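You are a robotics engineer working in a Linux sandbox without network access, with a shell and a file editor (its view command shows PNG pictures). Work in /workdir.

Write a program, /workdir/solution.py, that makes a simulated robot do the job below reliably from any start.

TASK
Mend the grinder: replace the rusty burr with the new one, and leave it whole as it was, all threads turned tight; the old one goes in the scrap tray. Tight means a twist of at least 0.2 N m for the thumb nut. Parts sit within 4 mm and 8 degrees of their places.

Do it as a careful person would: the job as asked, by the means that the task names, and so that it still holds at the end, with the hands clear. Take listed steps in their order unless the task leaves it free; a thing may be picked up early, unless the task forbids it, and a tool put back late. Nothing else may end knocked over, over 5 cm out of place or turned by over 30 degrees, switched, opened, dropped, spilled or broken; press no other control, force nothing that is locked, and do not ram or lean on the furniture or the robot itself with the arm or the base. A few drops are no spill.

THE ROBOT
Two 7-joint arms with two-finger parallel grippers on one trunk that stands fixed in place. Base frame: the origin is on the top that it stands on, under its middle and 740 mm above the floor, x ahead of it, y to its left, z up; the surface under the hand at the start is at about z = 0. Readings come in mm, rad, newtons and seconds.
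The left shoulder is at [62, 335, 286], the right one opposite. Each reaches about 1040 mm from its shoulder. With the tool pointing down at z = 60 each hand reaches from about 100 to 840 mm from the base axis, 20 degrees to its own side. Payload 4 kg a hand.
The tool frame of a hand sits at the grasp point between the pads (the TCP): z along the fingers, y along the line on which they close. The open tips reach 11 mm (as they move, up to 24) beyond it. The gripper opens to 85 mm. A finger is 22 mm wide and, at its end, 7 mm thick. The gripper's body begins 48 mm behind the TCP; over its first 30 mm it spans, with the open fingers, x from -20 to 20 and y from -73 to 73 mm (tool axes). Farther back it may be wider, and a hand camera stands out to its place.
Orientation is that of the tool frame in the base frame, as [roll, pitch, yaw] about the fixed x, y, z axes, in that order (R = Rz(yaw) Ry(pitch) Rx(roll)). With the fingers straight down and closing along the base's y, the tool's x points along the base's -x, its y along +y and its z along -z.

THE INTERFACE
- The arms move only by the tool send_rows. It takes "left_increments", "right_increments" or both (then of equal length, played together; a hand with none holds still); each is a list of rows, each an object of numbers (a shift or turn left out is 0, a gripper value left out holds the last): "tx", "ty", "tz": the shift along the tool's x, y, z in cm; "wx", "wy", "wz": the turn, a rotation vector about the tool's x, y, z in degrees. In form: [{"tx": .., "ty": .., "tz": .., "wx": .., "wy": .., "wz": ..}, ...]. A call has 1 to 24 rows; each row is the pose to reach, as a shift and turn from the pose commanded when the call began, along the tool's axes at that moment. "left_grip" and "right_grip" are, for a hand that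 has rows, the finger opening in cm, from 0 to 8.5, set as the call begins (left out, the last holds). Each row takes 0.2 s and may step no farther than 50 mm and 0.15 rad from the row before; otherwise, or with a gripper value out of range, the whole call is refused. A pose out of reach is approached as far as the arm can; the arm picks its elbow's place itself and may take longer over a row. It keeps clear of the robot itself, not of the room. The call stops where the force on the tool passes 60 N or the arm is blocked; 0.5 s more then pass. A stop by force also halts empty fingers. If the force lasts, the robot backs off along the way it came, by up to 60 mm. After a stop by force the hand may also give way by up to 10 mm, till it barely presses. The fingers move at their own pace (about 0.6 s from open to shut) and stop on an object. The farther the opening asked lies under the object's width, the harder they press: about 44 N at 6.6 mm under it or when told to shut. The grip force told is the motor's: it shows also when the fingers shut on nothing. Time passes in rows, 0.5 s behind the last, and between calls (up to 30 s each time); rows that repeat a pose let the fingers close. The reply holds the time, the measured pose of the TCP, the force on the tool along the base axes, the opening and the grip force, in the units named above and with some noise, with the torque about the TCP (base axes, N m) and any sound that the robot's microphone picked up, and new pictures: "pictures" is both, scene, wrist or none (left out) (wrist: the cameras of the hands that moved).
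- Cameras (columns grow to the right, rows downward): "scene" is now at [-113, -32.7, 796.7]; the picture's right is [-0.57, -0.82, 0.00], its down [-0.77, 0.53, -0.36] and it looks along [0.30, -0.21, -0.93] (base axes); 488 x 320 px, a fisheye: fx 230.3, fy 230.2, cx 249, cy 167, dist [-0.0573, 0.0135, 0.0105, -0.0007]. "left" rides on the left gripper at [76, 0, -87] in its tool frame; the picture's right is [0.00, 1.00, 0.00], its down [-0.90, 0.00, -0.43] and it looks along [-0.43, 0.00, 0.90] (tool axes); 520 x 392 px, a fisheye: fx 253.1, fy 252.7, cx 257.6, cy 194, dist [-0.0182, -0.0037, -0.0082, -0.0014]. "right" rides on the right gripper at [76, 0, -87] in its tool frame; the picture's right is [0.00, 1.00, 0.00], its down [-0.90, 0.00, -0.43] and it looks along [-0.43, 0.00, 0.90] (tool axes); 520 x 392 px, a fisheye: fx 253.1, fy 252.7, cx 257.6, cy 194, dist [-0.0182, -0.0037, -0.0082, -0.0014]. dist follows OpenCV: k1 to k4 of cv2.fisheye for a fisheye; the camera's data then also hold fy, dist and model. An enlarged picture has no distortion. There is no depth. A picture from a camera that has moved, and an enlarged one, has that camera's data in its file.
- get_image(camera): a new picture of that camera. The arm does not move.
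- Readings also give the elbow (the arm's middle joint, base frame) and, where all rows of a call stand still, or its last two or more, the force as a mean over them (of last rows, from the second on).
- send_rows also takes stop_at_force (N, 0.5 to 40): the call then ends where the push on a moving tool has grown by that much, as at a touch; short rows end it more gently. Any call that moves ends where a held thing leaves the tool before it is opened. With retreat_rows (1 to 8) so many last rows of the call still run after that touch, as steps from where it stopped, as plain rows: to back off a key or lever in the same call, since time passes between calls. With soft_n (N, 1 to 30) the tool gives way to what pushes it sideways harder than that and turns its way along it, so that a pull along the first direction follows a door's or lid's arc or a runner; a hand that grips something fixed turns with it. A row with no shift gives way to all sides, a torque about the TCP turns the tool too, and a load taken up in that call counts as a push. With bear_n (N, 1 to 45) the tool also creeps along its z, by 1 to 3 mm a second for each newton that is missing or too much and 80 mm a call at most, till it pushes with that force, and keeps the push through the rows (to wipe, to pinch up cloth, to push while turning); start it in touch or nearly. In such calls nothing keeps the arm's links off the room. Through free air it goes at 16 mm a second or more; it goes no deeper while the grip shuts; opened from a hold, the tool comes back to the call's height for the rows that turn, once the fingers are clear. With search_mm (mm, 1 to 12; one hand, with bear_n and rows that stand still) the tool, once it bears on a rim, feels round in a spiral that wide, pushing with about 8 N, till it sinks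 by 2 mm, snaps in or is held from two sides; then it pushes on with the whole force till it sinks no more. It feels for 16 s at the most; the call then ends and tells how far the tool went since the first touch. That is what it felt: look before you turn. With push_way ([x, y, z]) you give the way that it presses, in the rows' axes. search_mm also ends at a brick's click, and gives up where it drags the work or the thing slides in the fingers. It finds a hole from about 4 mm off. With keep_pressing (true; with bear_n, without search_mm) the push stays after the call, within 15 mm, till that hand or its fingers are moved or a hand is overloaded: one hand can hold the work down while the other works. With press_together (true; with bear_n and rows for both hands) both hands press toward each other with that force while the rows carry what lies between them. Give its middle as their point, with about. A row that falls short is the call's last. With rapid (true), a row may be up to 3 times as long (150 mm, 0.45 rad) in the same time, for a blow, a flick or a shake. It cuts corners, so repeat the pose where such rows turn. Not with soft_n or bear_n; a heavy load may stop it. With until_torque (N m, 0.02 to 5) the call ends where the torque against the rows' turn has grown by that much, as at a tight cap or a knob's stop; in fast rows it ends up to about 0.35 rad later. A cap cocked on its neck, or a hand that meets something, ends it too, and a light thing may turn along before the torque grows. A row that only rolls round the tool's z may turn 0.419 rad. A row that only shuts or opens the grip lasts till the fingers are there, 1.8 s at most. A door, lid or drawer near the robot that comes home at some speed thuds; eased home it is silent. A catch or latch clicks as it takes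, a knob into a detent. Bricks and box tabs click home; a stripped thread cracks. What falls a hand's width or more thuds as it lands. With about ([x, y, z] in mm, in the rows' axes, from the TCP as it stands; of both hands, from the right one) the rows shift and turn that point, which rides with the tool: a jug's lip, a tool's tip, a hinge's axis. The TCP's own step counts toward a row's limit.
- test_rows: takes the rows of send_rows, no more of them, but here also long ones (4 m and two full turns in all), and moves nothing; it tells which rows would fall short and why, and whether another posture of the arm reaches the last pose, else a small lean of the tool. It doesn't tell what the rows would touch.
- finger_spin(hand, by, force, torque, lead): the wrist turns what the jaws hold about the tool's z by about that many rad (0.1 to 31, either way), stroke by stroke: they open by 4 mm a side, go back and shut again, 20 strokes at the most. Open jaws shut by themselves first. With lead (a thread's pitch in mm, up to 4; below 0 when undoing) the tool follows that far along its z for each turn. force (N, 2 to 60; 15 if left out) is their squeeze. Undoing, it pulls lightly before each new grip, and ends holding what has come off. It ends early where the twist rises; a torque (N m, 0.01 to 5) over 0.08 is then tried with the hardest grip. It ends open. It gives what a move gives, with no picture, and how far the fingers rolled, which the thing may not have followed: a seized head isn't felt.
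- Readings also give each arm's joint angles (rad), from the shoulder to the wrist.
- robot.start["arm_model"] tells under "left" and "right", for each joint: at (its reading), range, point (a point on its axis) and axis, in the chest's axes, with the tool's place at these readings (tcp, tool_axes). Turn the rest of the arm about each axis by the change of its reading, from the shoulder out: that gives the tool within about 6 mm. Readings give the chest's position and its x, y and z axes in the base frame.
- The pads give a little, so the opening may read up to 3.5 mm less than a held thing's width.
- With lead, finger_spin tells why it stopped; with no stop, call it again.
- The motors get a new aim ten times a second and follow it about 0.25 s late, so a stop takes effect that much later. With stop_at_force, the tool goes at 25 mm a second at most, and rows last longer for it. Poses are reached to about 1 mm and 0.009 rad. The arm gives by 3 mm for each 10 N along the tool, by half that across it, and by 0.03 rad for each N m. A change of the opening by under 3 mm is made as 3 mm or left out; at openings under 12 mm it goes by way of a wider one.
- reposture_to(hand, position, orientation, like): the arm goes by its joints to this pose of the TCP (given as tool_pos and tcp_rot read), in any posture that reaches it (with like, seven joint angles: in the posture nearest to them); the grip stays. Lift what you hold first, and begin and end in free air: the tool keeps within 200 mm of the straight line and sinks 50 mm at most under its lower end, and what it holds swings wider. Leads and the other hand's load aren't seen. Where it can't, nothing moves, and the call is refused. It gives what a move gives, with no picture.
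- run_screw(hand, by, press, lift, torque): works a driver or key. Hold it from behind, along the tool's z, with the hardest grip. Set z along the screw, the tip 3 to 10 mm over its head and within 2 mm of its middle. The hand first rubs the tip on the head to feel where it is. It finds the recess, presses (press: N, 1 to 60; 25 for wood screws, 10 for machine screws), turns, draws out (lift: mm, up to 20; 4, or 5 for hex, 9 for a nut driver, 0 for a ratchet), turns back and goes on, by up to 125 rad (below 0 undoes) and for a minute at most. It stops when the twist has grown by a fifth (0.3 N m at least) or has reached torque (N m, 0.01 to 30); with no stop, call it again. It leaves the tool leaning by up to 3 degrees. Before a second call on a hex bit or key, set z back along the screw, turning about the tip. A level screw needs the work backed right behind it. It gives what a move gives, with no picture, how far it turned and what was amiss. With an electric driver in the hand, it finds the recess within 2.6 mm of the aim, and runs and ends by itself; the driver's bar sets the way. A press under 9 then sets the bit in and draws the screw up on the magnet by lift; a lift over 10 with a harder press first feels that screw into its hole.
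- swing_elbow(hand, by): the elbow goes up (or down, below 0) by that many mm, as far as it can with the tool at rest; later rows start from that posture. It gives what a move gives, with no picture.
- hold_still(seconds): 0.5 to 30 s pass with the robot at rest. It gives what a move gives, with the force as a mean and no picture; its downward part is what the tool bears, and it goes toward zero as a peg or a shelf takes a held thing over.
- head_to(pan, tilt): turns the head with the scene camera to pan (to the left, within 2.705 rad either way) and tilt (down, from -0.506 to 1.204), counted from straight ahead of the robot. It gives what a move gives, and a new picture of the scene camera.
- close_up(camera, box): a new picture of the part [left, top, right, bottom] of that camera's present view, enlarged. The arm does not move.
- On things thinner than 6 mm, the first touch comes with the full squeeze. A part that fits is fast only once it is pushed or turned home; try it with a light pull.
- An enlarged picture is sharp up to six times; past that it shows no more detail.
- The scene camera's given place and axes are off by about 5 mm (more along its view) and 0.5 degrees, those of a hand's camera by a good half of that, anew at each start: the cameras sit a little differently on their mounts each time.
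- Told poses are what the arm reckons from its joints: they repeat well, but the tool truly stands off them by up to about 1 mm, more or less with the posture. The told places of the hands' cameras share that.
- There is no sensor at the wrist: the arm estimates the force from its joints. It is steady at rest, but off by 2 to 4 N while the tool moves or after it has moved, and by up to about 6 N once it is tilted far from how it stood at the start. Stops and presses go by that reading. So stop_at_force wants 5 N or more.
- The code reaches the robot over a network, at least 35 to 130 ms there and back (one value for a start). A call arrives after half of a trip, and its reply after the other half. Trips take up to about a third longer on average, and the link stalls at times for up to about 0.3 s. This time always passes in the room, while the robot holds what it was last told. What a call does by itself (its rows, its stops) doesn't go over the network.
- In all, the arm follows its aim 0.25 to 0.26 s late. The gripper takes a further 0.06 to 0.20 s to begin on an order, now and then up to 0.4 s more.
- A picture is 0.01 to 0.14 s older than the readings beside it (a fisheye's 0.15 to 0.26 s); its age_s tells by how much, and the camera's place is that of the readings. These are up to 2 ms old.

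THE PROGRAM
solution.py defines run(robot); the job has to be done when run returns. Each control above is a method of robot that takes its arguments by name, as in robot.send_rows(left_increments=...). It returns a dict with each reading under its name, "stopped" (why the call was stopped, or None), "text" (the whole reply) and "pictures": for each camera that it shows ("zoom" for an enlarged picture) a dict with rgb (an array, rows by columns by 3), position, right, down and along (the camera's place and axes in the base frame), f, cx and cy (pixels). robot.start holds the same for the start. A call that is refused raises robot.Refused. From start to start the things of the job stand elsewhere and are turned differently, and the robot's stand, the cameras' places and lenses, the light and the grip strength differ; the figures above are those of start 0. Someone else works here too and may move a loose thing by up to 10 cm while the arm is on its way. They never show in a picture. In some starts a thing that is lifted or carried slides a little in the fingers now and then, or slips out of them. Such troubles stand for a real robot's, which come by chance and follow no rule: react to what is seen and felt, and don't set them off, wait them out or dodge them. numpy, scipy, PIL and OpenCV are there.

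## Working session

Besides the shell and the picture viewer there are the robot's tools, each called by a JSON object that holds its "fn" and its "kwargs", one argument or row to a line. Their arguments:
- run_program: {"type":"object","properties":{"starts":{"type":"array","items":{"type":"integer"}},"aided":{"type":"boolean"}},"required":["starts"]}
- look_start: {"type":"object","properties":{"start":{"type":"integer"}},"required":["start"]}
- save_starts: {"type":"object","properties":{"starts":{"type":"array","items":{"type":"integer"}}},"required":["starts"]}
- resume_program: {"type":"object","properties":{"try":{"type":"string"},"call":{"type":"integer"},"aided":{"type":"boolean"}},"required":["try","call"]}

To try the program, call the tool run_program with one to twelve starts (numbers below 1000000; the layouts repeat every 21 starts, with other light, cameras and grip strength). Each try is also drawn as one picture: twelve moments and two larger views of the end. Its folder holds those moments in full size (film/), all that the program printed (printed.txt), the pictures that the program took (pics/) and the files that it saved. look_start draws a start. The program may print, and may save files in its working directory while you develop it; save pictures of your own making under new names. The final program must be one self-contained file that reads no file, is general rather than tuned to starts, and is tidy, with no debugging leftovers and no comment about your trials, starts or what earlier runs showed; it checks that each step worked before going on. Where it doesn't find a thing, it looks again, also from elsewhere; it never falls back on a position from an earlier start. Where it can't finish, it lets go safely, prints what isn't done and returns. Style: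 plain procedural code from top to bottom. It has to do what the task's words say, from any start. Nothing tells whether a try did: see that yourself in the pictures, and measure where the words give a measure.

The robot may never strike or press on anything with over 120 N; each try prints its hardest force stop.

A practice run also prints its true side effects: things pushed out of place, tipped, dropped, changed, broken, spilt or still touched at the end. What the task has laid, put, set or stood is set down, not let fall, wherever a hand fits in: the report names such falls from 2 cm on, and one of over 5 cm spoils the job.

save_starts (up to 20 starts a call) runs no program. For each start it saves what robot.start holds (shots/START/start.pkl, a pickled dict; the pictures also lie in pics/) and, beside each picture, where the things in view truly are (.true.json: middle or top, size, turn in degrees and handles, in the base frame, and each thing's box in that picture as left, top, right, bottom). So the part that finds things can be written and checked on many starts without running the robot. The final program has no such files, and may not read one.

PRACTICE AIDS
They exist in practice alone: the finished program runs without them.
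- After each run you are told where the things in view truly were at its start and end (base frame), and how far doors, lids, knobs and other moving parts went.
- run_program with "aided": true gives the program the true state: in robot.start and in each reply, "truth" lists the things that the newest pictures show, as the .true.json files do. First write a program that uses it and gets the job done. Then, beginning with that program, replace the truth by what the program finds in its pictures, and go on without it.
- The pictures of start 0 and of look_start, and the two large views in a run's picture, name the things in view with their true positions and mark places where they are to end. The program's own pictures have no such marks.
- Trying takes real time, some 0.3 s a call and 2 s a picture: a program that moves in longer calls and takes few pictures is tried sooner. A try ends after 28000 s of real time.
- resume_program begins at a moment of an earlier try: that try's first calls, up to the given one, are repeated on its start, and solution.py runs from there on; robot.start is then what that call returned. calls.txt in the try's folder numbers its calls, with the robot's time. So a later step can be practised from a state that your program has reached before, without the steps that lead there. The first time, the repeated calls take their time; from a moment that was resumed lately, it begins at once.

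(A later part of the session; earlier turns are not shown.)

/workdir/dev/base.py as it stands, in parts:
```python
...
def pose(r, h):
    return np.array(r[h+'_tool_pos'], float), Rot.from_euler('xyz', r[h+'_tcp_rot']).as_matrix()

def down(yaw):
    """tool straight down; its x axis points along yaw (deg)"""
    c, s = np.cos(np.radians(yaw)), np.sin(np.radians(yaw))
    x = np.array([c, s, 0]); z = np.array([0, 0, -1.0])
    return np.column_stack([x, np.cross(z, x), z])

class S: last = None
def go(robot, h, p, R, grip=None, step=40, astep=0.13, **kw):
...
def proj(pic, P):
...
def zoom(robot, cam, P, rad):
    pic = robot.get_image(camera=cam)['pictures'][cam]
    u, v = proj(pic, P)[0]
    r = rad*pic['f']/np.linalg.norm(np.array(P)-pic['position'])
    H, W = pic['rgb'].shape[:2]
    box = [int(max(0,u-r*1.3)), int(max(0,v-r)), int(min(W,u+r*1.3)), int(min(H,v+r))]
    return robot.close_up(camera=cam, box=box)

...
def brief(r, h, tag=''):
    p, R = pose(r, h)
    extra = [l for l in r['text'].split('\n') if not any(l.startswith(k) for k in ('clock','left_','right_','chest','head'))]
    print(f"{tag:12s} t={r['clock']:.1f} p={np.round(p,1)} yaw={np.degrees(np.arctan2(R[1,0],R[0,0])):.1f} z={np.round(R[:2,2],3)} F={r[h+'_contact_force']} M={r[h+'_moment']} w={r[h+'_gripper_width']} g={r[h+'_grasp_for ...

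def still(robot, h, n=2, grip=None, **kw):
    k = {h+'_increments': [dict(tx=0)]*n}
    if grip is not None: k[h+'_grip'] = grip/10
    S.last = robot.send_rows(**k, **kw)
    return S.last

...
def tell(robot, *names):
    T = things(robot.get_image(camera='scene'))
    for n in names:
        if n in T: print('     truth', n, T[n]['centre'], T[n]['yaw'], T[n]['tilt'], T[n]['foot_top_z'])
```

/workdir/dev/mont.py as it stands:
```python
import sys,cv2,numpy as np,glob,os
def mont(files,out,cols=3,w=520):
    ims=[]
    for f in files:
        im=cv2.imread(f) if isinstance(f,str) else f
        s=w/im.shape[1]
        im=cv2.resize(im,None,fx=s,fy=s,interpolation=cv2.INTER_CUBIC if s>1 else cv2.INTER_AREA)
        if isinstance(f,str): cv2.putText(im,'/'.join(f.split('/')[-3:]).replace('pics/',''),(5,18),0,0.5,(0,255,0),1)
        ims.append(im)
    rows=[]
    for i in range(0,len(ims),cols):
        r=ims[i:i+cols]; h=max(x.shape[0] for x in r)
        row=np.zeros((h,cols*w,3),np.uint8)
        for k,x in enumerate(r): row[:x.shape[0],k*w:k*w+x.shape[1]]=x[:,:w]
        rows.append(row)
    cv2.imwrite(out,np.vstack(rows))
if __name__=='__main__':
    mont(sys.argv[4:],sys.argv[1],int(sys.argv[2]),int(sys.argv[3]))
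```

View /workdir/pics/a.png

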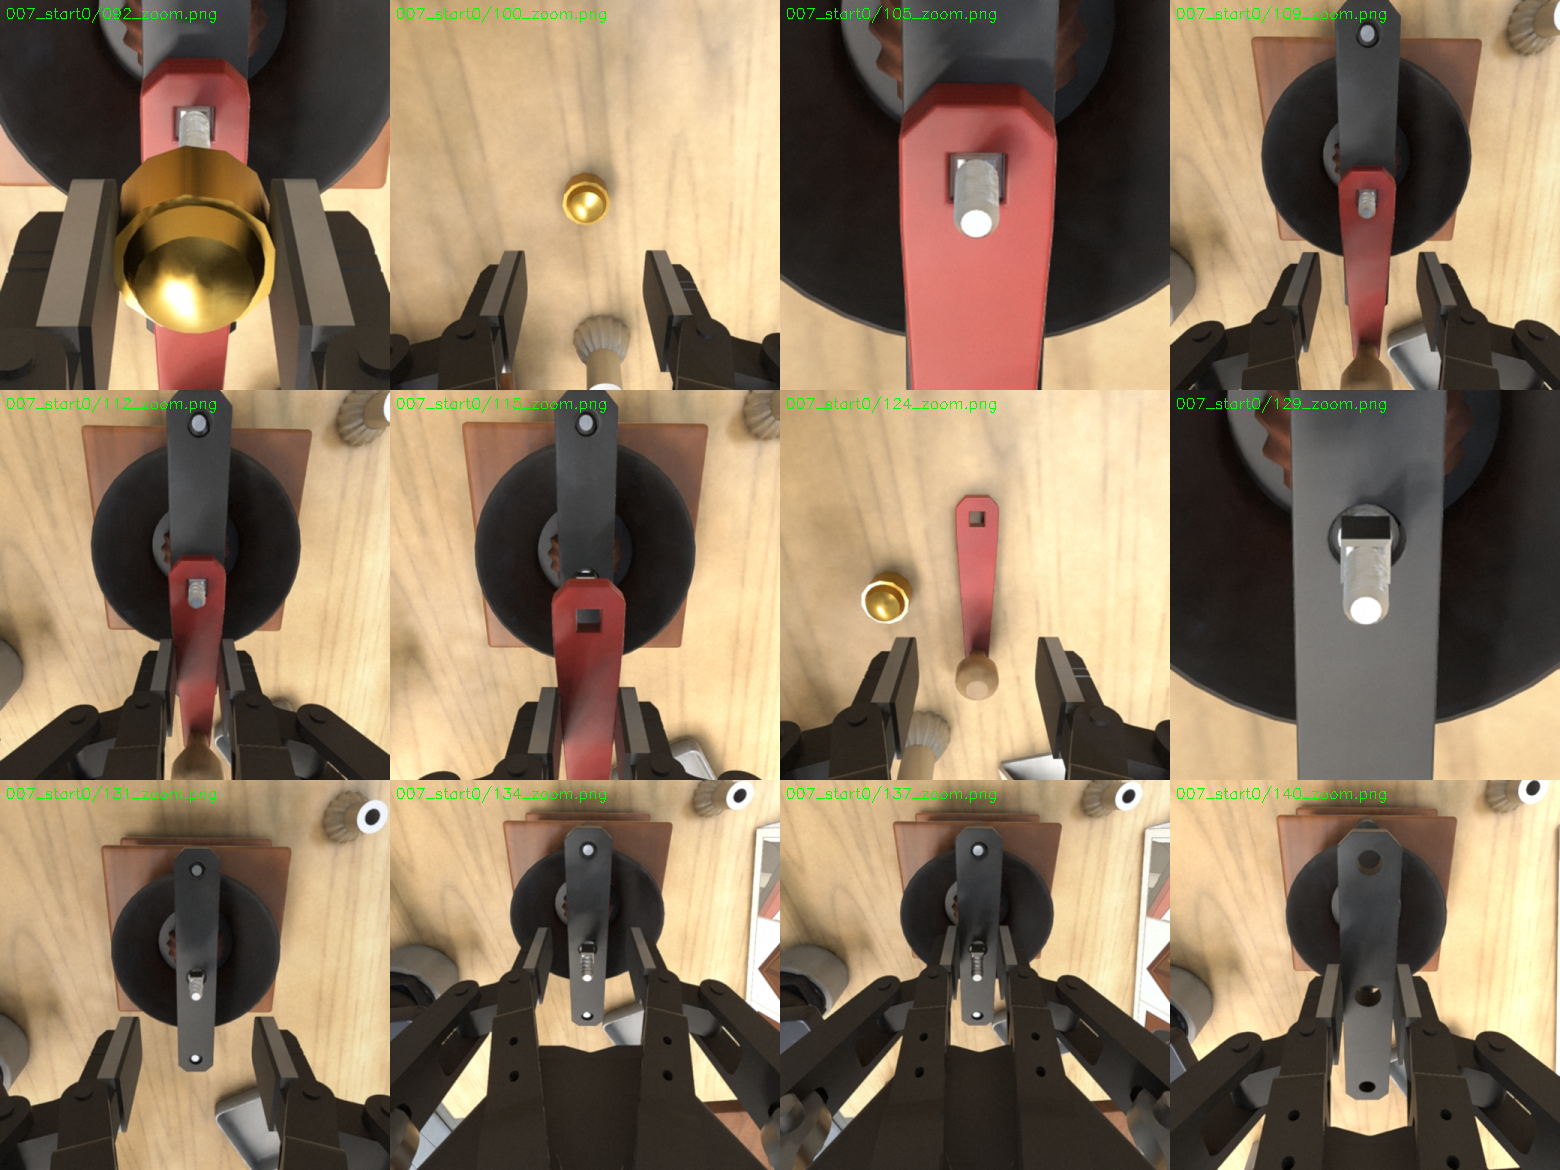

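View /workdir/pics/b.png

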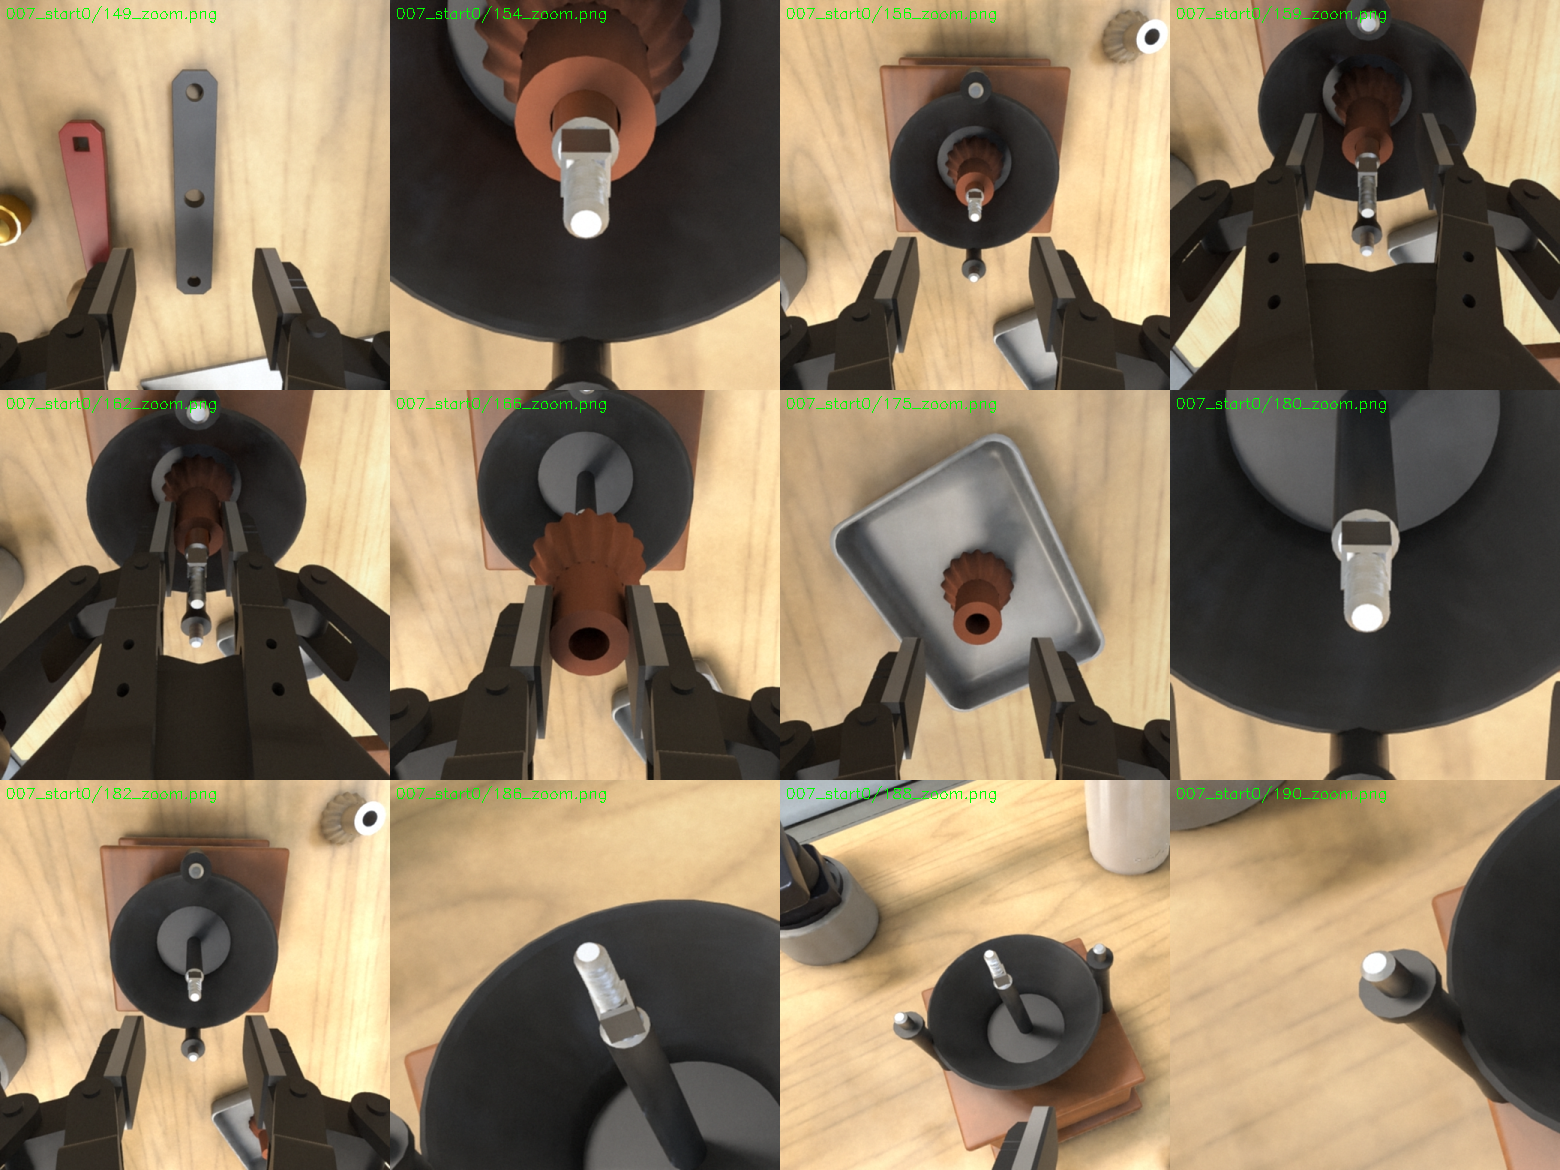

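```bash
cd /workdir; tail -1 runs/007_start0/calls.txt; sed -i "s/if not any(l.startswith(k) for k in ('clock','left_','right_','chest','head'))\]/if not any(l.startswith(k) for k in ('clock','left_','right_','chest','head','left joints','right joints','stopped'))]/; s/stop={r\['stopped'\]}/stop={(r['stopped'] or '')[:110]}/" dev/base.py; cat dev/base.py > solution.py; cat >> solution.py <<'EOF'
def run(robot):
    S.last = robot.start
    h = 'left'
    c = np.array([260.,124]); yaw = -97.5
    u = np.array([np.cos(np.radians(yaw)), np.sin(np.radians(yaw))])
    R = down(yaw+180)
    def b(r, tag): brief(r, h, tag)
    go(robot, h, [330,124, 300], down(150))
    def pick(xy, z, name):
        go(robot, h, [*xy, 280], R, grip=45)
        go(robot, h, [*xy, z+30], R)
        b(go(robot, h, [*xy, z], R, step=10), 'down')
        b(still(robot, h, 4, grip=0), 'shut')
        go(robot, h, [*xy, 280], R)
        tell(robot, name)
    def insert(xy, z0, z1, name):
        go(robot, h, [*xy, 280], R)
        b(go(robot, h, [*xy, z0], R, step=15), 'near')
        zoom(robot, h, [*c,175], 40)
        for i in range(5):
            b(go(robot, h, [*xy, z1-4], R, step=4, stop_at_force=10), 'ins')
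            tell(robot, name)
            if S.last[h+'_tool_pos'][2] < z1+1.5: break
            b(still(robot, h, 2, bear_n=10, search_mm=3), 'search')
            if S.last[h+'_tool_pos'][2] < z1+1.5: break
            xy = np.array(S.last[h+'_tool_pos'][:2])
        tell(robot, name, 'coffee grinder')
    def leave():
        b(still(robot, h, 3, grip=40), 'open')
        p,Q = pose(S.last, h)
        go(robot, h, p+[0,0,50], Q); zoom(robot, h, [*c,165], 40)
        go(robot, h, [*p[:2],280], R)
    pick([398,189], 55, 'new burr'); insert(c, 243, 149, 'new burr'); leave()
    pick([510,300], 25, 'bridge bar'); insert(c, 206, 168, 'bridge bar'); leave()
    g = np.array([450,295])-6*u
    pick(g, 25.5, 'grinder crank'); insert(c+36*u, 206, 178.5, 'grinder crank'); leave()
    pick([400.5,299.3], 27, 'thumb nut')
    go(robot, h, [*c, 280], R)
    b(go(robot, h, [*c, 208], R, step=15), 'near')
    b(go(robot, h, [*c, 190], R, step=2, stop_at_force=8), 'ins')
    tell(robot, 'thumb nut')
    for i in range(5):
        S.last = r = robot.finger_spin(hand=h, by=6.28*2, force=20, lead=1.0, torque=0.3)
        b(r, 'spin'); tell(robot, 'thumb nut', 'coffee grinder')
        if r['stopped']: break
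    leave()
EOF
```

```text
175 499.8 s close_up
```

{"fn": "resume_program", "kwargs": {
  "try": "007_start0",
  "call": 175,
  "aided": true
}}

```text
start 0: the program ran to its end; ended at 743 s after 98 calls; force stops 0; side effects: none; picture: runs/008_start0/film.png
truly, at the start (base frame, mm): coffee grinder middle [257.0, 125.0, 88.0], turned -97.0 degrees; new burr middle [398.0, 189.0, 24.0], turned 90.0 degrees; bridge bar middle [260.0, 124.0, 148.0], turned -97.0 degrees; grinder crank middle [255.0, 83.0, 174.0], turned -97.0 degrees; thumb nut middle [260.0, 124.0, 173.0], turned -97.0 degrees; rusty burr middle [260.0, 124.0, 118.0], turned -97.0 degrees; scrap top [319.0, -162.0, 4.0], turned -68.0 degrees; leaflet middle [572.0, -44.0, 133.0], turned -82.0 degrees; scrap tray middle [319.0, -162.0, 13.0], turned -68.0 degrees
truly, at the end (base frame, mm): coffee grinder middle [260.0, 130.0, 88.0], turned -96.0 degrees; new burr middle [263.0, 130.0, 118.0], turned 92.0 degrees; bridge bar middle [264.0, 131.0, 148.0], turned -96.0 degrees; grinder crank middle [204.0, 49.0, 13.0], turned -7.0 degrees; thumb nut middle [329.0, 431.0, 12.0], turned -35.0 degrees; rusty burr middle [320.0, -162.0, 28.0], turned -97.0 degrees; scrap top [319.0, -162.0, 4.0], turned -68.0 degrees; scrap tray middle [319.0, -162.0, 13.0], turned -68.0 degrees; leaflet middle [572.0, -44.0, 133.0], turned -82.0 degrees
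nce the first touch: [-0.8, -1.6, -0.9]']
ins          t=705.8 p=[257.3  84.  189. ] yaw=83.8 z=[ 0.001 -0.002] F=[2.5, -3.5, -0.9] M=[0.2, 0.4, -0.01] w=20.3 g=43.7 j7=-2.138 stop=stopped in row 3 (left hand): the force on the tool changed by as much as was asked; the commanded pose now li | []
     truth grinder crank [256.0, 73.0, 178.0] -96.0 20 [141.0, 215.0]
search       t=717.2 p=[257.7  81.  181.6] yaw=80.6 z=[-0.013 -0.03 ] F=[-1.0, 0.7, 2.3] M=[-0.09, -0.19, -0.08] w=20.3 g=44.5 j7=-2.03 stop=stopped in row 2 (left hand): it sank and bears again, or is held from two sides; the commanded pose is now th | ['the left tool went since the first touch: [0.5, -4.2, -7.7]']
ins          t=718.2 p=[258.2  79.9 177.8] yaw=82.5 z=[-0.001 -0.005] F=[-2.7, -2.4, 8.5] M=[0.28, -0.05, 0.11] w=20.3 g=44.0 j7=-2.091 stop= | []
     truth grinder crank [257.0, 74.0, 174.0] -98.0 0 [153.0, 194.0]
     truth grinder crank [257.0, 74.0, 174.0] -98.0 0 [153.0, 194.0]
     truth coffee grinder [260.0, 130.0, 88.0] -96.0 0 [0.0, 176.0]
open         t=720.4 p=[258.3  79.9 177.7] yaw=82.5 z=[-0.001 -0.003] F=[0.0, -1.9, 0.9] M=[0.26, -0.06, 0.09] w=40.0 g=0.0 j7=-2.094 stop= | ['heard: thud']
down         t=727.8 p=[399.8 298.5  27. ] yaw=82.8 z=[0.004 0.002] F=[-0.3, -1.2, 0.2] M=[0.15, -0.03, 0.09] w=45.2 g=0.2 j7=-0.689 stop= | []
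shut         t=729.6 p=[399.6 298.7  27. ] yaw=82.8 z=[0.004 0.002] F=[0.1, -2.6, 0.5] M=[0.4, -0.06, 0.09] w=25.6 g=43.5 j7=-0.688 stop= | []
     truth thumb nut [401.0, 300.0, 265.0] -91.0 0 [253.0, 276.0]
near         t=735.0 p=[260.2 123.4 207.7] yaw=82.4 z=[0.001 0.006] F=[0.5, -0.3, 0.0] M=[-0.02, 0.01, 0.05] w=0.0 g=34.9 j7=-2.142 stop= | []
ins          t=737.0 p=[259.6 123.6 199.6] yaw=82.4 z=[0.001 0.004] F=[-0.1, 0.1, 0.8] M=[0.0, -0.11, 0.01] w=0.0 g=35.9 j7=-2.124 stop=stopped in row 7 (left hand): the force on the tool changed by as much as was asked; the commanded pose now li | []
     truth thumb nut [329.0, 431.0, 12.0] -35.0 90 [-5.0, 29.0]
spin         t=739.2 p=[259.6 123.7 199.6] yaw=82.4 z=[0.001 0.004] F=[-0.1, 0.1, 0.3] M=[0.02, -0.12, 0.02] w=0.0 g=35.3 j7=-2.122 stop=the jaws are shut, and hold nothing | ['fingers rolled: 0.0', 'strokes: 0']
     truth thumb nut [329.0, 431.0, 12.0] -35.0 90 [-5.0, 29.0]
     truth coffee grinder [260.0, 130.0, 88.0] -96.0 0 [0.0, 176.0]
open         t=740.9 p=[259.6 123.7 199.5] yaw=82.4 z=[-0.006 -0.004] F=[-0.4, -0.4, -1.5] M=[0.02, -0.13, 0.03] w=40.0 g=0.0 j7=-2.108 stop= | []
```

```bash
cd /workdir; D=$(ls -d runs/* | tail -1); echo $D; head -c 6000 $D/printed.txt; F=($D/pics/*zoom.png); python3 dev/mont.py pics/a.png 4 390 ${F[@]:0:12}
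```

```text
runs/008_start0
down         t=508.0 p=[397.9 188.5  54.7] yaw=82.5 z=[-0.     0.003] F=[-0.8, -1.0, 0.1] M=[0.13, -0.16, 0.18] w=45.2 g=0.0 j7=-1.114 stop= | []
shut         t=509.6 p=[398.2 187.8  54.8] yaw=82.4 z=[ 0.001 -0.005] F=[1.6, -0.2, -0.6] M=[-0.12, 0.28, 0.02] w=21.6 g=43.5 j7=-1.101 stop= | []
     truth new burr [398.0, 190.0, 250.0] 90.0 1 [226.0, 274.0]
near         t=514.3 p=[260.5 123.2 242.8] yaw=82.7 z=[ 0.002 -0.   ] F=[0.5, -1.6, -0.9] M=[0.2, 0.04, 0.12] w=21.6 g=43.8 j7=-2.208 stop= | []
ins          t=521.0 p=[259.6 124.2 148.8] yaw=82.5 z=[ 0.001 -0.003] F=[0.5, -1.8, 0.6] M=[0.2, -0.01, 0.07] w=21.6 g=43.7 j7=-1.866 stop=stopped in row 1 (left hand): the force on the tool changed by as much as was asked; the commanded pose now li | []
     truth new burr [260.0, 125.0, 118.0] 90.0 0 [94.0, 142.0]
     truth new burr [260.0, 125.0, 118.0] 90.0 0 [94.0, 142.0]
     truth coffee grinder [257.0, 125.0, 88.0] -97.0 0 [0.0, 176.0]
open         t=522.8 p=[259.6 124.2 148.8] yaw=82.5 z=[ 0.001 -0.003] F=[0.6, -1.9, 0.5] M=[0.22, 0.0, 0.07] w=40.0 g=0.1 j7=-1.864 stop= | []
down         t=530.9 p=[509.6 299.5  24.8] yaw=82.1 z=[0.003 0.007] F=[0.5, -3.1, 0.3] M=[0.45, 0.09, 0.06] w=44.8 g=0.1 j7=-0.778 stop= | []
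shut         t=532.7 p=[509.7 299.4  24.9] yaw=82.2 z=[0.005 0.006] F=[0.5, -2.5, 0.6] M=[0.29, 0.07, 0.07] w=22.0 g=44.3 j7=-0.778 stop= | []
     truth bridge bar [510.0, 302.0, 262.0] -97.0 1 [256.0, 267.0]
near         t=538.8 p=[260.9 123.6 206.4] yaw=82.1 z=[0.002 0.005] F=[-2.4, -1.8, -1.1] M=[0.25, -0.53, 0.03] w=22.0 g=43.9 j7=-2.073 stop= | []
ins          t=541.8 p=[260.2 123.9 172.7] yaw=82.8 z=[-0.003  0.003] F=[-0.6, 1.7, 1.2] M=[-0.18, -0.16, 0.04] w=22.0 g=42.7 j7=-1.951 stop=stopped in row 11 (left hand): the force on the tool changed by as much as was asked; the commanded pose now l | []
     truth bridge bar [260.0, 125.0, 148.0] -97.0 0 [143.0, 153.0]
search       t=555.5 p=[259.  122.7 173. ] yaw=83.1 z=[-0.002  0.01 ] F=[1.0, 2.0, 0.1] M=[0.18, -0.05, -0.05] w=22.0 g=43.6 j7=-1.979 stop=stopped in row 2 (left hand): it sank and bears again, or is held from two sides; the commanded pose is now th | ['the left tool went since the first touch: [-0.9, -1.1, 0.2]']
ins          t=556.6 p=[258.9 122.8 172.6] yaw=83.0 z=[-0.005  0.008] F=[0.6, 1.3, -0.3] M=[-0.05, 0.09, 0.04] w=22.0 g=43.7 j7=-1.974 stop=stopped in row 3 (left hand): the force on the tool changed by as much as was asked; the commanded pose now li | []
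     truth bridge bar [259.0, 124.0, 148.0] -97.0 0 [143.0, 153.0]
search       t=573.7 p=[260.8 124.2 172.2] yaw=78.6 z=[ 0.008 -0.006] F=[1.9, -4.9, 6.7] M=[0.09, 0.09, -0.12] w=22.0 g=44.3 j7=-1.916 stop= | ['the left tool went since the first touch: [1.8, 1.4, -0.3]']
ins          t=574.9 p=[261.3 124.1 172.1] yaw=79.1 z=[ 0.003 -0.006] F=[0.2, 0.8, 0.9] M=[0.02, -0.04, -0.03] w=22.0 g=43.6 j7=-1.911 stop=stopped in row 3 (left hand): the force on the tool changed by as much as was asked; the commanded pose now li | []
     truth bridge bar [262.0, 125.0, 148.0] -101.0 0 [143.0, 153.0]
search       t=592.2 p=[260.6 124.5 171.8] yaw=79.0 z=[-0.   -0.01] F=[1.5, -1.9, 4.6] M=[0.03, 0.17, 0.03] w=22.0 g=43.6 j7=-1.916 stop= | ['the left tool went since the first touch: [-0.6, 0.4, -0.2]']
ins          t=593.3 p=[261.1 124.4 171.7] yaw=80.5 z=[ 0.003 -0.005] F=[2.9, -0.2, 0.5] M=[0.16, -0.12, -0.39] w=22.0 g=43.4 j7=-1.95 stop=stopped in row 2 (left hand): the force on the tool changed by as much as was asked; the commanded pose now li | []
     truth bridge bar [262.0, 125.0, 148.0] -100.0 0 [143.0, 153.0]
search       t=610.6 p=[264.  128.3 171.7] yaw=85.7 z=[ 0.007 -0.004] F=[7.1, 5.4, 3.5] M=[-0.09, -0.08, -0.03] w=22.0 g=43.6 j7=-2.04 stop= | ['the left tool went since the first touch: [2.9, 3.9, -0.3]']
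ins          t=611.7 p=[263.7 128.2 171.6] yaw=85.1 z=[ 0.003 -0.003] F=[1.4, 0.4, -2.0] M=[-0.19, -0.04, 0.03] w=22.0 g=44.2 j7=-2.028 stop=stopped in row 2 (left hand): the force on the tool changed by as much as was asked; the commanded pose now li | []
     truth bridge bar [264.0, 129.0, 148.0] -95.0 0 [143.0, 153.0]
search       t=629.0 p=[263.4 128.8 171.3] yaw=84.4 z=[ 0.004 -0.007] F=[-0.2, 2.5, 4.5] M=[-0.22, 0.05, -0.17] w=22.0 g=43.4 j7=-2.026 stop= | ['the left tool went since the first touch: [-0.7, 0.4, -0.3]']
     truth bridge bar [264.0, 129.0, 148.0] -96.0 0 [143.0, 153.0]
     truth coffee grinder [260.0, 130.0, 88.0] -96.0 0 [0.0, 176.0]
open         t=630.9 p=[263.3 128.8 171.2] yaw=84.4 z=[ 0.004 -0.007] F=[-0.5, -0.2, -1.5] M=[-0.02, -0.02, -0.14] w=39.6 g=0.0 j7=-2.026 stop= | []
down         t=639.2 p=[450.5 300.6  26.2] yaw=82.5 z=[0.004 0.002] F=[-0.5, 0.0, 0.7] M=[0.03, -0.22, 0.02] w=44.8 g=0.1 j7=-0.731 stop= | []
shut         t=640.8 p=[450.7 300.7  26.2] yaw=82.5 z=[0.004 0.002] F=[-0.6, 0.1, 0.9] M=[-0.01, -0.25, 0.02] w=20.3 g=43.5 j7=-0.731 stop= | []
     truth grinder crank [451.0, 294.0, 275.0] -97.0 0 [254.0, 295.0]
near         t=648.2 p=[254.9  87.9 207.1] yaw=82.5 z=[-0.002 -0.002] F=[1.4, -0.3, -2.0] M=[0.06, 0.18, -0.02] w=20.3 g=44.3 j7=-2.124 stop= | []
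ins          t=650.3 p=[255.6  87.4 191.1] yaw=82.5 z=[0.002 0.005] F=[2.5, -1.1, 0.6] M=[0.17, 0.2, -0.01] w=20.3 g=43.6 j7=-2.094 stop=stopped in row 7 (left hand): the force on the tool changed by as much as was asked; the commanded pose now li | []
     truth grinder crank [255.0, 77.0, 179.0] -97.0 19 [142.0, 216.0]
search       t=667.6 p=[257.3  87.3 190.8] yaw=83.1 z=[0.002 0.002] F=[0.2, 0.4, 6.1] M=[-0.06, -0.1, -0.04] w=20.3 g=44.1 j7=-2.103 stop= | ['the left tool went since the first touch: [1.8, 0.0, -0.4]']
ins          t=668.9 p=[256.9  87.  190.7] yaw=83.2 z=[0.002 0.002] F=[-0.7, -4.6, 2.6] M=[0.48, -0.09, 0.06] w=20.3 g=43.6 j7=-2.108 stop=stopped in row 3 (left hand): the force on the tool changed by as much as was asked; the commanded pose now li | []
     truth grinder crank [256.0, 76.0, 179.0] -97.0 20 [142.0, 216.0]
search 
```

View /workdir/pics/a.png

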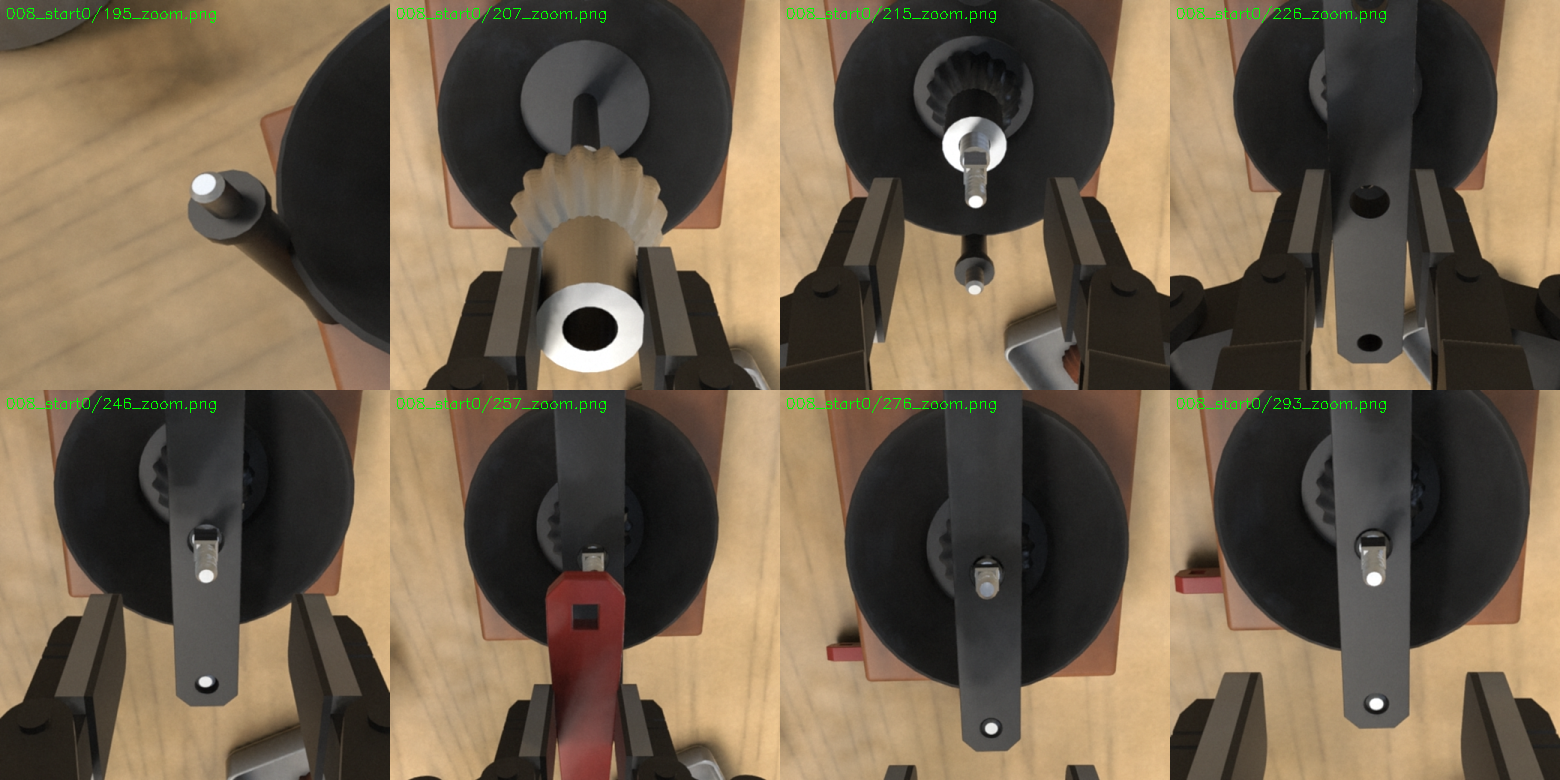

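```bash
cd /workdir; tail -22 runs/008_start0/calls.txt | tr '\n' ';'
```

```text
252 720.4 s send_rows;253 721.4 s send_rows;254 721.5 s get_image;255 721.6 s close_up;256 722.8 s send_rows;257 724.8 s send_rows;258 726.6 s send_rows;259 727.8 s send_rows;260 729.6 s send_rows;261 731.6 s send_rows;262 731.7 s get_image;263 733.2 s send_rows;264 735.0 s send_rows;265 737.0 s send_rows;266 737.0 s get_image;267 739.2 s finger_spin;268 739.2 s get_image;269 740.9 s send_rows;270 742.0 s send_rows;271 742.1 s get_image;272 742.2 s close_up;273 743.0 s send_rows;
```

```bash
cd /workdir; sed -n 176,215p runs/008_start0/calls.txt | tr '\n' ';'; cat dev/base.py > solution.py; cat >> solution.py <<'EOF'
def run(robot):
    S.last = robot.start
    h = 'left'
    c = np.array([260.,124]); yaw = -97.5
    R = down(yaw+180)
    def b(r, tag): brief(r, h, tag)
    for d in [(0,0),(1,0),(-1,0),(0,1),(0,-1),(2,0),(-2,0),(0,2),(0,-2),(3,0),(-3,0)]:
        xy = c+d
        go(robot, h, [*xy, 238], R, step=10)
        b(go(robot, h, [*xy, 195], R, step=4, stop_at_force=9), str(d))
        p = pose(S.last, h)[0]
        go(robot, h, [*p[:2], 238], R, step=10)
    tell(robot, 'new burr', 'coffee grinder')
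EOF
```

```text
176 502.2 s send_rows;177 505.0 s send_rows;178 506.6 s send_rows;179 508.0 s send_rows;180 509.6 s send_rows;181 511.6 s send_rows;182 511.6 s get_image;183 513.1 s send_rows;184 514.3 s send_rows;185 514.4 s get_image;186 514.4 s close_up;187 519.9 s send_rows;188 521.0 s send_rows;189 521.0 s get_image;190 521.1 s get_image;191 522.8 s send_rows;192 523.9 s send_rows;193 524.0 s get_image;194 524.1 s close_up;195 525.3 s send_rows;196 527.7 s send_rows;197 529.5 s send_rows;198 530.9 s send_rows;199 532.7 s send_rows;200 534.7 s send_rows;201 534.8 s get_image;202 537.2 s send_rows;203 538.8 s send_rows;204 538.9 s get_image;205 539.0 s close_up;206 541.8 s send_rows;207 541.9 s get_image;208 555.5 s send_rows;209 556.6 s send_rows;210 556.7 s get_image;211 573.7 s send_rows;212 574.9 s send_rows;213 575.0 s get_image;214 592.2 s send_rows;215 593.3 s send_rows;
```

{"fn": "resume_program", "kwargs": {
  "try": "008_start0",
  "call": 184,
  "aided": true
}}

```text
start 0: the program ran to its end; ended at 568 s after 34 calls; force stops 0; side effects: cm burr is still touched; picture: runs/009_start0/film.png
truly, at the start (base frame, mm): coffee grinder middle [257.0, 125.0, 88.0], turned -97.0 degrees; new burr middle [398.0, 189.0, 24.0], turned 90.0 degrees; bridge bar middle [260.0, 124.0, 148.0], turned -97.0 degrees; grinder crank middle [255.0, 83.0, 174.0], turned -97.0 degrees; thumb nut middle [260.0, 124.0, 173.0], turned -97.0 degrees; rusty burr middle [260.0, 124.0, 118.0], turned -97.0 degrees; scrap top [319.0, -162.0, 4.0], turned -68.0 degrees; leaflet middle [572.0, -44.0, 133.0], turned -82.0 degrees; scrap tray middle [319.0, -162.0, 13.0], turned -68.0 degrees
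truly, at the end (base frame, mm): coffee grinder middle [257.0, 125.0, 88.0], turned -97.0 degrees; new burr middle [258.0, 124.0, 208.0], turned 93.0 degrees; bridge bar middle [510.0, 300.0, 5.0], turned -97.0 degrees; grinder crank middle [450.0, 294.0, 21.0], turned -97.0 degrees; thumb nut middle [401.0, 299.0, 12.0], turned -91.0 degrees; rusty burr middle [320.0, -162.0, 28.0], turned -97.0 degrees; scrap top [319.0, -162.0, 4.0], turned -68.0 degrees; scrap tray middle [319.0, -162.0, 13.0], turned -68.0 degrees; leaflet middle [572.0, -44.0, 133.0], turned -82.0 degrees
(0, 0)       t=517.9 p=[260.3 124.1 194.4] yaw=82.1 z=[-0.     0.002] F=[0.1, -1.4, 0.9] M=[0.14, -0.06, 0.06] w=21.6 g=44.1 j7=-2.035 stop= | []
(1, 0)       t=523.1 p=[260.6 123.9 195. ] yaw=82.2 z=[-0.005 -0.006] F=[-0.2, -1.5, -1.5] M=[0.16, -0.1, 0.13] w=21.6 g=44.1 j7=-2.03 stop= | []
(-1, 0)      t=529.0 p=[259.7 124.6 194.5] yaw=82.4 z=[ 0.006 -0.001] F=[-0.6, -1.4, -0.7] M=[0.24, -0.2, 0.03] w=21.6 g=44.1 j7=-2.047 stop= | []
(0, 1)       t=534.2 p=[260.  124.8 195.4] yaw=82.5 z=[-0.002  0.   ] F=[-0.8, -1.8, 0.3] M=[0.12, -0.16, 0.03] w=21.6 g=44.2 j7=-2.044 stop= | []
(0, -1)      t=539.4 p=[259.7 123.2 194.4] yaw=82.5 z=[ 0.    -0.002] F=[0.6, -1.7, -1.0] M=[0.23, 0.02, 0.13] w=21.6 g=44.2 j7=-2.033 stop= | []
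(2, 0)       t=544.0 p=[262.3 125.1 216.6] yaw=82.5 z=[ 0.    -0.002] F=[-0.4, -0.3, 0.6] M=[0.17, -0.2, 0.03] w=21.6 g=44.2 j7=-2.107 stop=stopped in row 8 (left hand): the force on the tool changed by as much as was asked; the commanded pose now li | []
(-2, 0)      t=548.7 p=[259.1 124.4 195.9] yaw=82.5 z=[ 0.001 -0.   ] F=[3.7, -2.3, -0.6] M=[0.05, 0.06, 0.01] w=21.6 g=44.0 j7=-2.058 stop= | []
(0, 2)       t=553.9 p=[260.2 125.2 194.4] yaw=82.4 z=[ 0.001 -0.005] F=[-1.6, -2.7, -1.1] M=[-0.12, -0.15, 0.1] w=21.6 g=43.5 j7=-2.035 stop= | []
(0, -2)      t=558.6 p=[259.8 122.6 215.8] yaw=82.3 z=[ 0.004 -0.   ] F=[2.0, -1.2, -2.2] M=[0.16, 0.17, -0.08] w=21.6 g=43.7 j7=-2.126 stop=stopped in row 8 (left hand): the force on the tool changed by as much as was asked; the commanded pose now li | []
(3, 0)       t=562.6 p=[262.7 124.4 216.4] yaw=82.8 z=[ 0.001 -0.   ] F=[0.0, -1.2, -0.6] M=[0.21, 0.01, 0.03] w=21.6 g=43.9 j7=-2.115 stop=stopped in row 7 (left hand): the force on the tool changed by as much as was asked; the commanded pose now li | []
(-3, 0)      t=566.8 p=[257.3 124.1 216.3] yaw=82.8 z=[ 0.002 -0.   ] F=[-1.2, -2.4, 2.3] M=[0.47, -0.3, 0.04] w=21.6 g=43.7 j7=-2.15 stop=stopped in row 7 (left hand): the force on the tool changed by as much as was asked; the commanded pose now li | []
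     truth new burr [258.0, 124.0, 208.0] 93.0 1 [184.0, 232.0]
     truth coffee grinder [257.0, 125.0, 88.0] -97.0 0 [0.0, 176.0]
```

```bash
cd /workdir; for f in 002 003 004 005 006 007; do cat runs/004_start0/pics/${f}_zoom.json; echo; done; cat runs/004_start0/pics/001_right.json 2>/dev/null; cat > dev/rect.py <<'EOF'
import json,cv2,numpy as np,sys
def load(f):
    j=json.load(open(f.replace('.png','.json')))
    p={k:(np.array(v) if isinstance(v,list) else v) for k,v in j.items()}
    p['rgb']=cv2.imread(f)[:,:,::-1].copy()
    return p
sys.path.insert(0,'/workdir/dev')
from base import proj
def rect(p,c,z,yaw,half=(20,20),s=14,grid=5):
    a=np.radians(yaw); u=np.array([np.cos(a),np.sin(a),0]); v=np.array([np.sin(a),-np.cos(a),0])
    xs=np.arange(-half[0],half[0],1/s); ys=np.arange(-half[1],half[1],1/s)
    X,Y=np.meshgrid(xs,ys)
    P=np.array([*c,z])+X[...,None]*u+Y[...,None]*v
    q=proj(p,P.reshape(-1,3)).reshape(*X.shape,2).astype(np.float32)
    im=cv2.remap(p['rgb'],q[...,0],q[...,1],cv2.INTER_CUBIC)[:,:,::-1].copy()
    o=im.copy()
    for g in np.arange(-200,200,grid):
        cv2.line(o,(int((g+half[0])*s),0),(int((g+half[0])*s),5000),(0,255,0) if g else (0,0,255),1)
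        cv2.line(o,(0,int((g+half[1])*s)),(5000,int((g+half[1])*s)),(0,255,0) if g else (0,0,255),1)
    return cv2.addWeighted(im,.7,o,.3,0)
EOF
python3 - <<'EOF'
import sys; sys.path.insert(0,'dev')
from rect import *
from mont import mont
d='runs/007_start0/pics/'
ims=[rect(load(d+'124_zoom.png'),[450,295],8.5,-97,(65,18),12),
rect(load(d+'149_zoom.png'),[510,300],10,-97,(70,16),11),
rect(load(d+'182_zoom.png'),[260,124],143,-97,(70,16),11)]
mont(ims,'pics/a.png',1,1550)
EOF
```

```text
{"position": [304.3, -39.8, 327.2], "right": [-0.0003, 1.0, -0.0023], "down": [0.2523, 0.0023, 0.9677], "along": [0.9677, -0.0004, -0.2523], "f": 976.8, "cx": 469.6, "cy": 453.1, "age_s": 0.191}
{"position": [304.2, -39.7, 327.2], "right": [-0.0005, 1.0, -0.0026], "down": [0.2522, 0.0026, 0.9677], "along": [0.9677, -0.0002, -0.2522], "f": 967.0, "cx": 30.4, "cy": 452.2, "age_s": 0.191}
{"position": [304.2, -39.8, 327.1], "right": [-0.0004, 1.0, -0.0028], "down": [0.2521, 0.0027, 0.9677], "along": [0.9677, -0.0004, -0.2521], "f": 779.7, "cx": -230.1, "cy": 441.9, "age_s": 0.191}
{"position": [304.2, -39.8, 327.1], "right": [-0.0003, 1.0, -0.0029], "down": [0.2521, 0.0028, 0.9677], "along": [0.9677, -0.0005, -0.2521], "f": 621.3, "cx": -193.0, "cy": 766.3, "age_s": 0.191}
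{"position": [304.3, -39.8, 327.2], "right": [-0.0001, 1.0, -0.0029], "down": [0.2521, 0.0028, 0.9677], "along": [0.9677, -0.0007, -0.2521], "f": 711.6, "cx": 587.0, "cy": 767.0, "age_s": 0.169}
{"position": [304.3, -39.8, 327.2], "right": [0.0, 1.0, -0.0029], "down": [0.2522, 0.0028, 0.9677], "along": [0.9677, -0.0008, -0.2522], "f": 865.2, "cx": 179.8, "cy": 819.5, "age_s": 0.169}
```

View /workdir/pics/a.png

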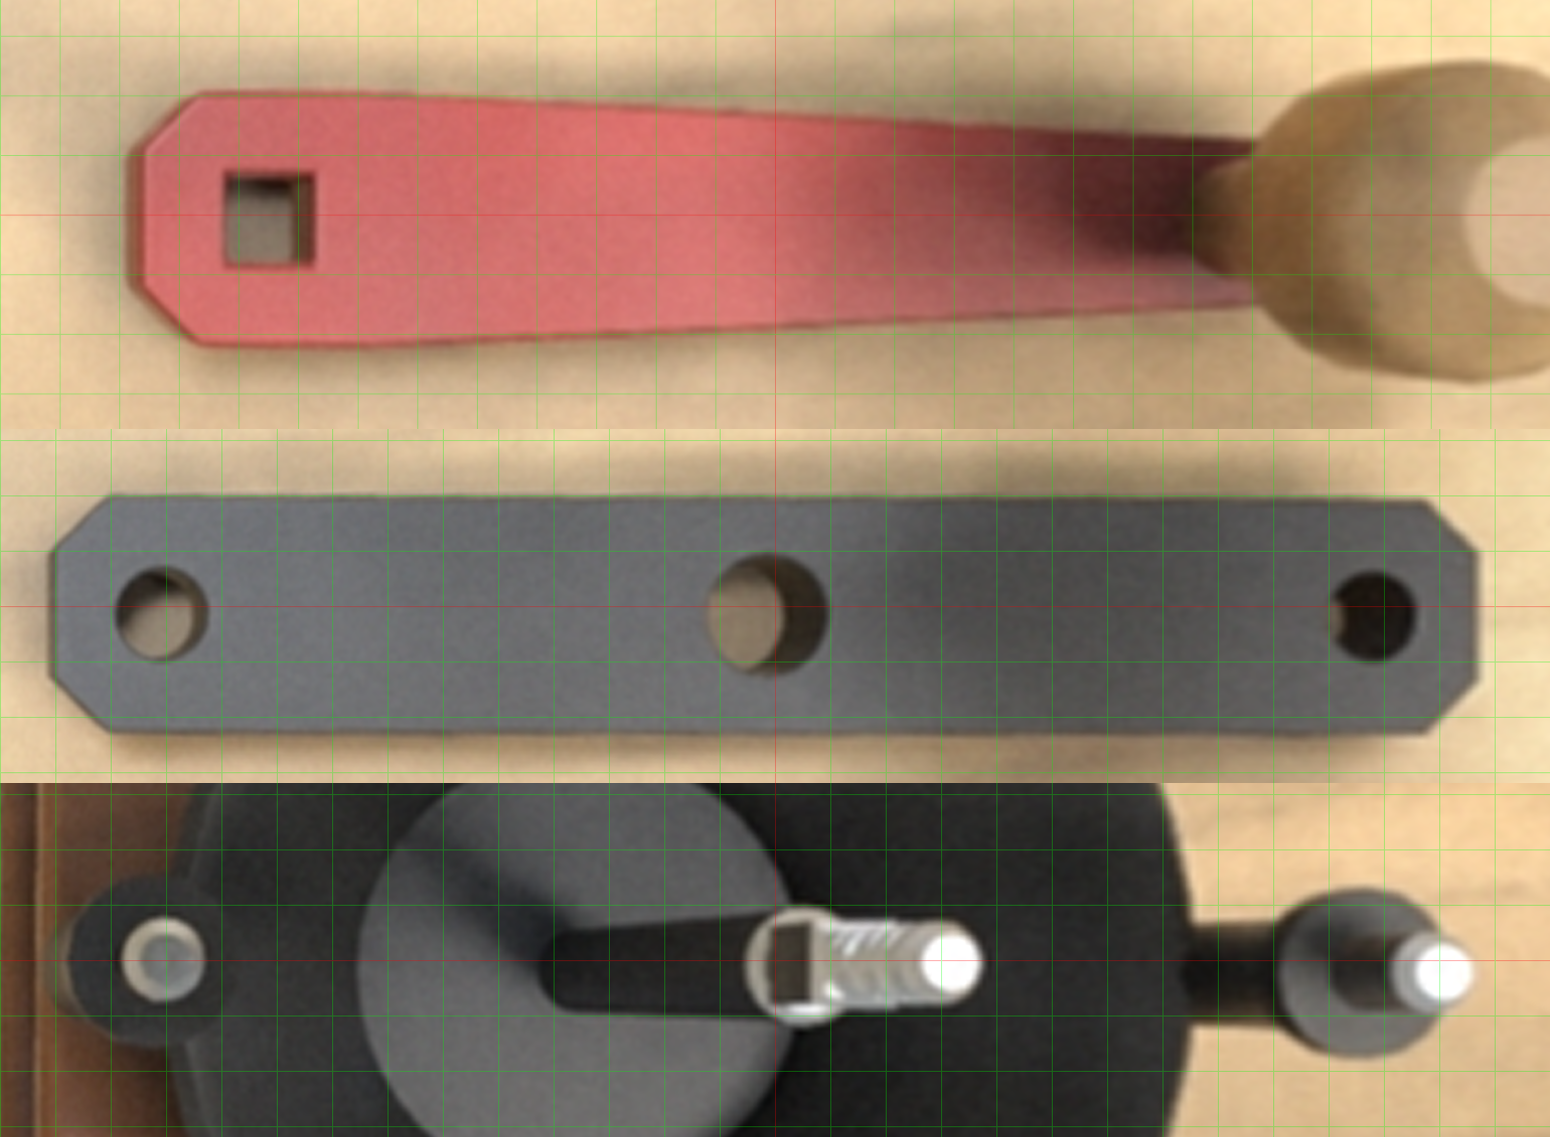

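```bash
cd /workdir; cat dev/base.py > solution.py; cat >> solution.py <<'EOF'
def run(robot):
    S.last = robot.start
    h = 'left'
    c = np.array([260.,124])-[1,0]*np.array(0.5); yaw = -97.5
    def b(r, tag): brief(r, h, tag)
    R = down(83)
    b(go(robot, h, [*c, 210], R, step=10), 'near')
    b(go(robot, h, [*c, 190], R, step=2, stop_at_force=8), 'ins')
    tell(robot, 'thumb nut')
    for i in range(8):
        S.last = r = robot.finger_spin(hand=h, by=6.28, force=20, lead=1.0, torque=0.3)
        b(r, 'spin'); tell(robot, 'thumb nut', 'coffee grinder')
        print(r['text'][-300:])
        if r['stopped']: break
    zoom(robot, h, [*c,175], 40)
EOF
```

```text
(no output)
```

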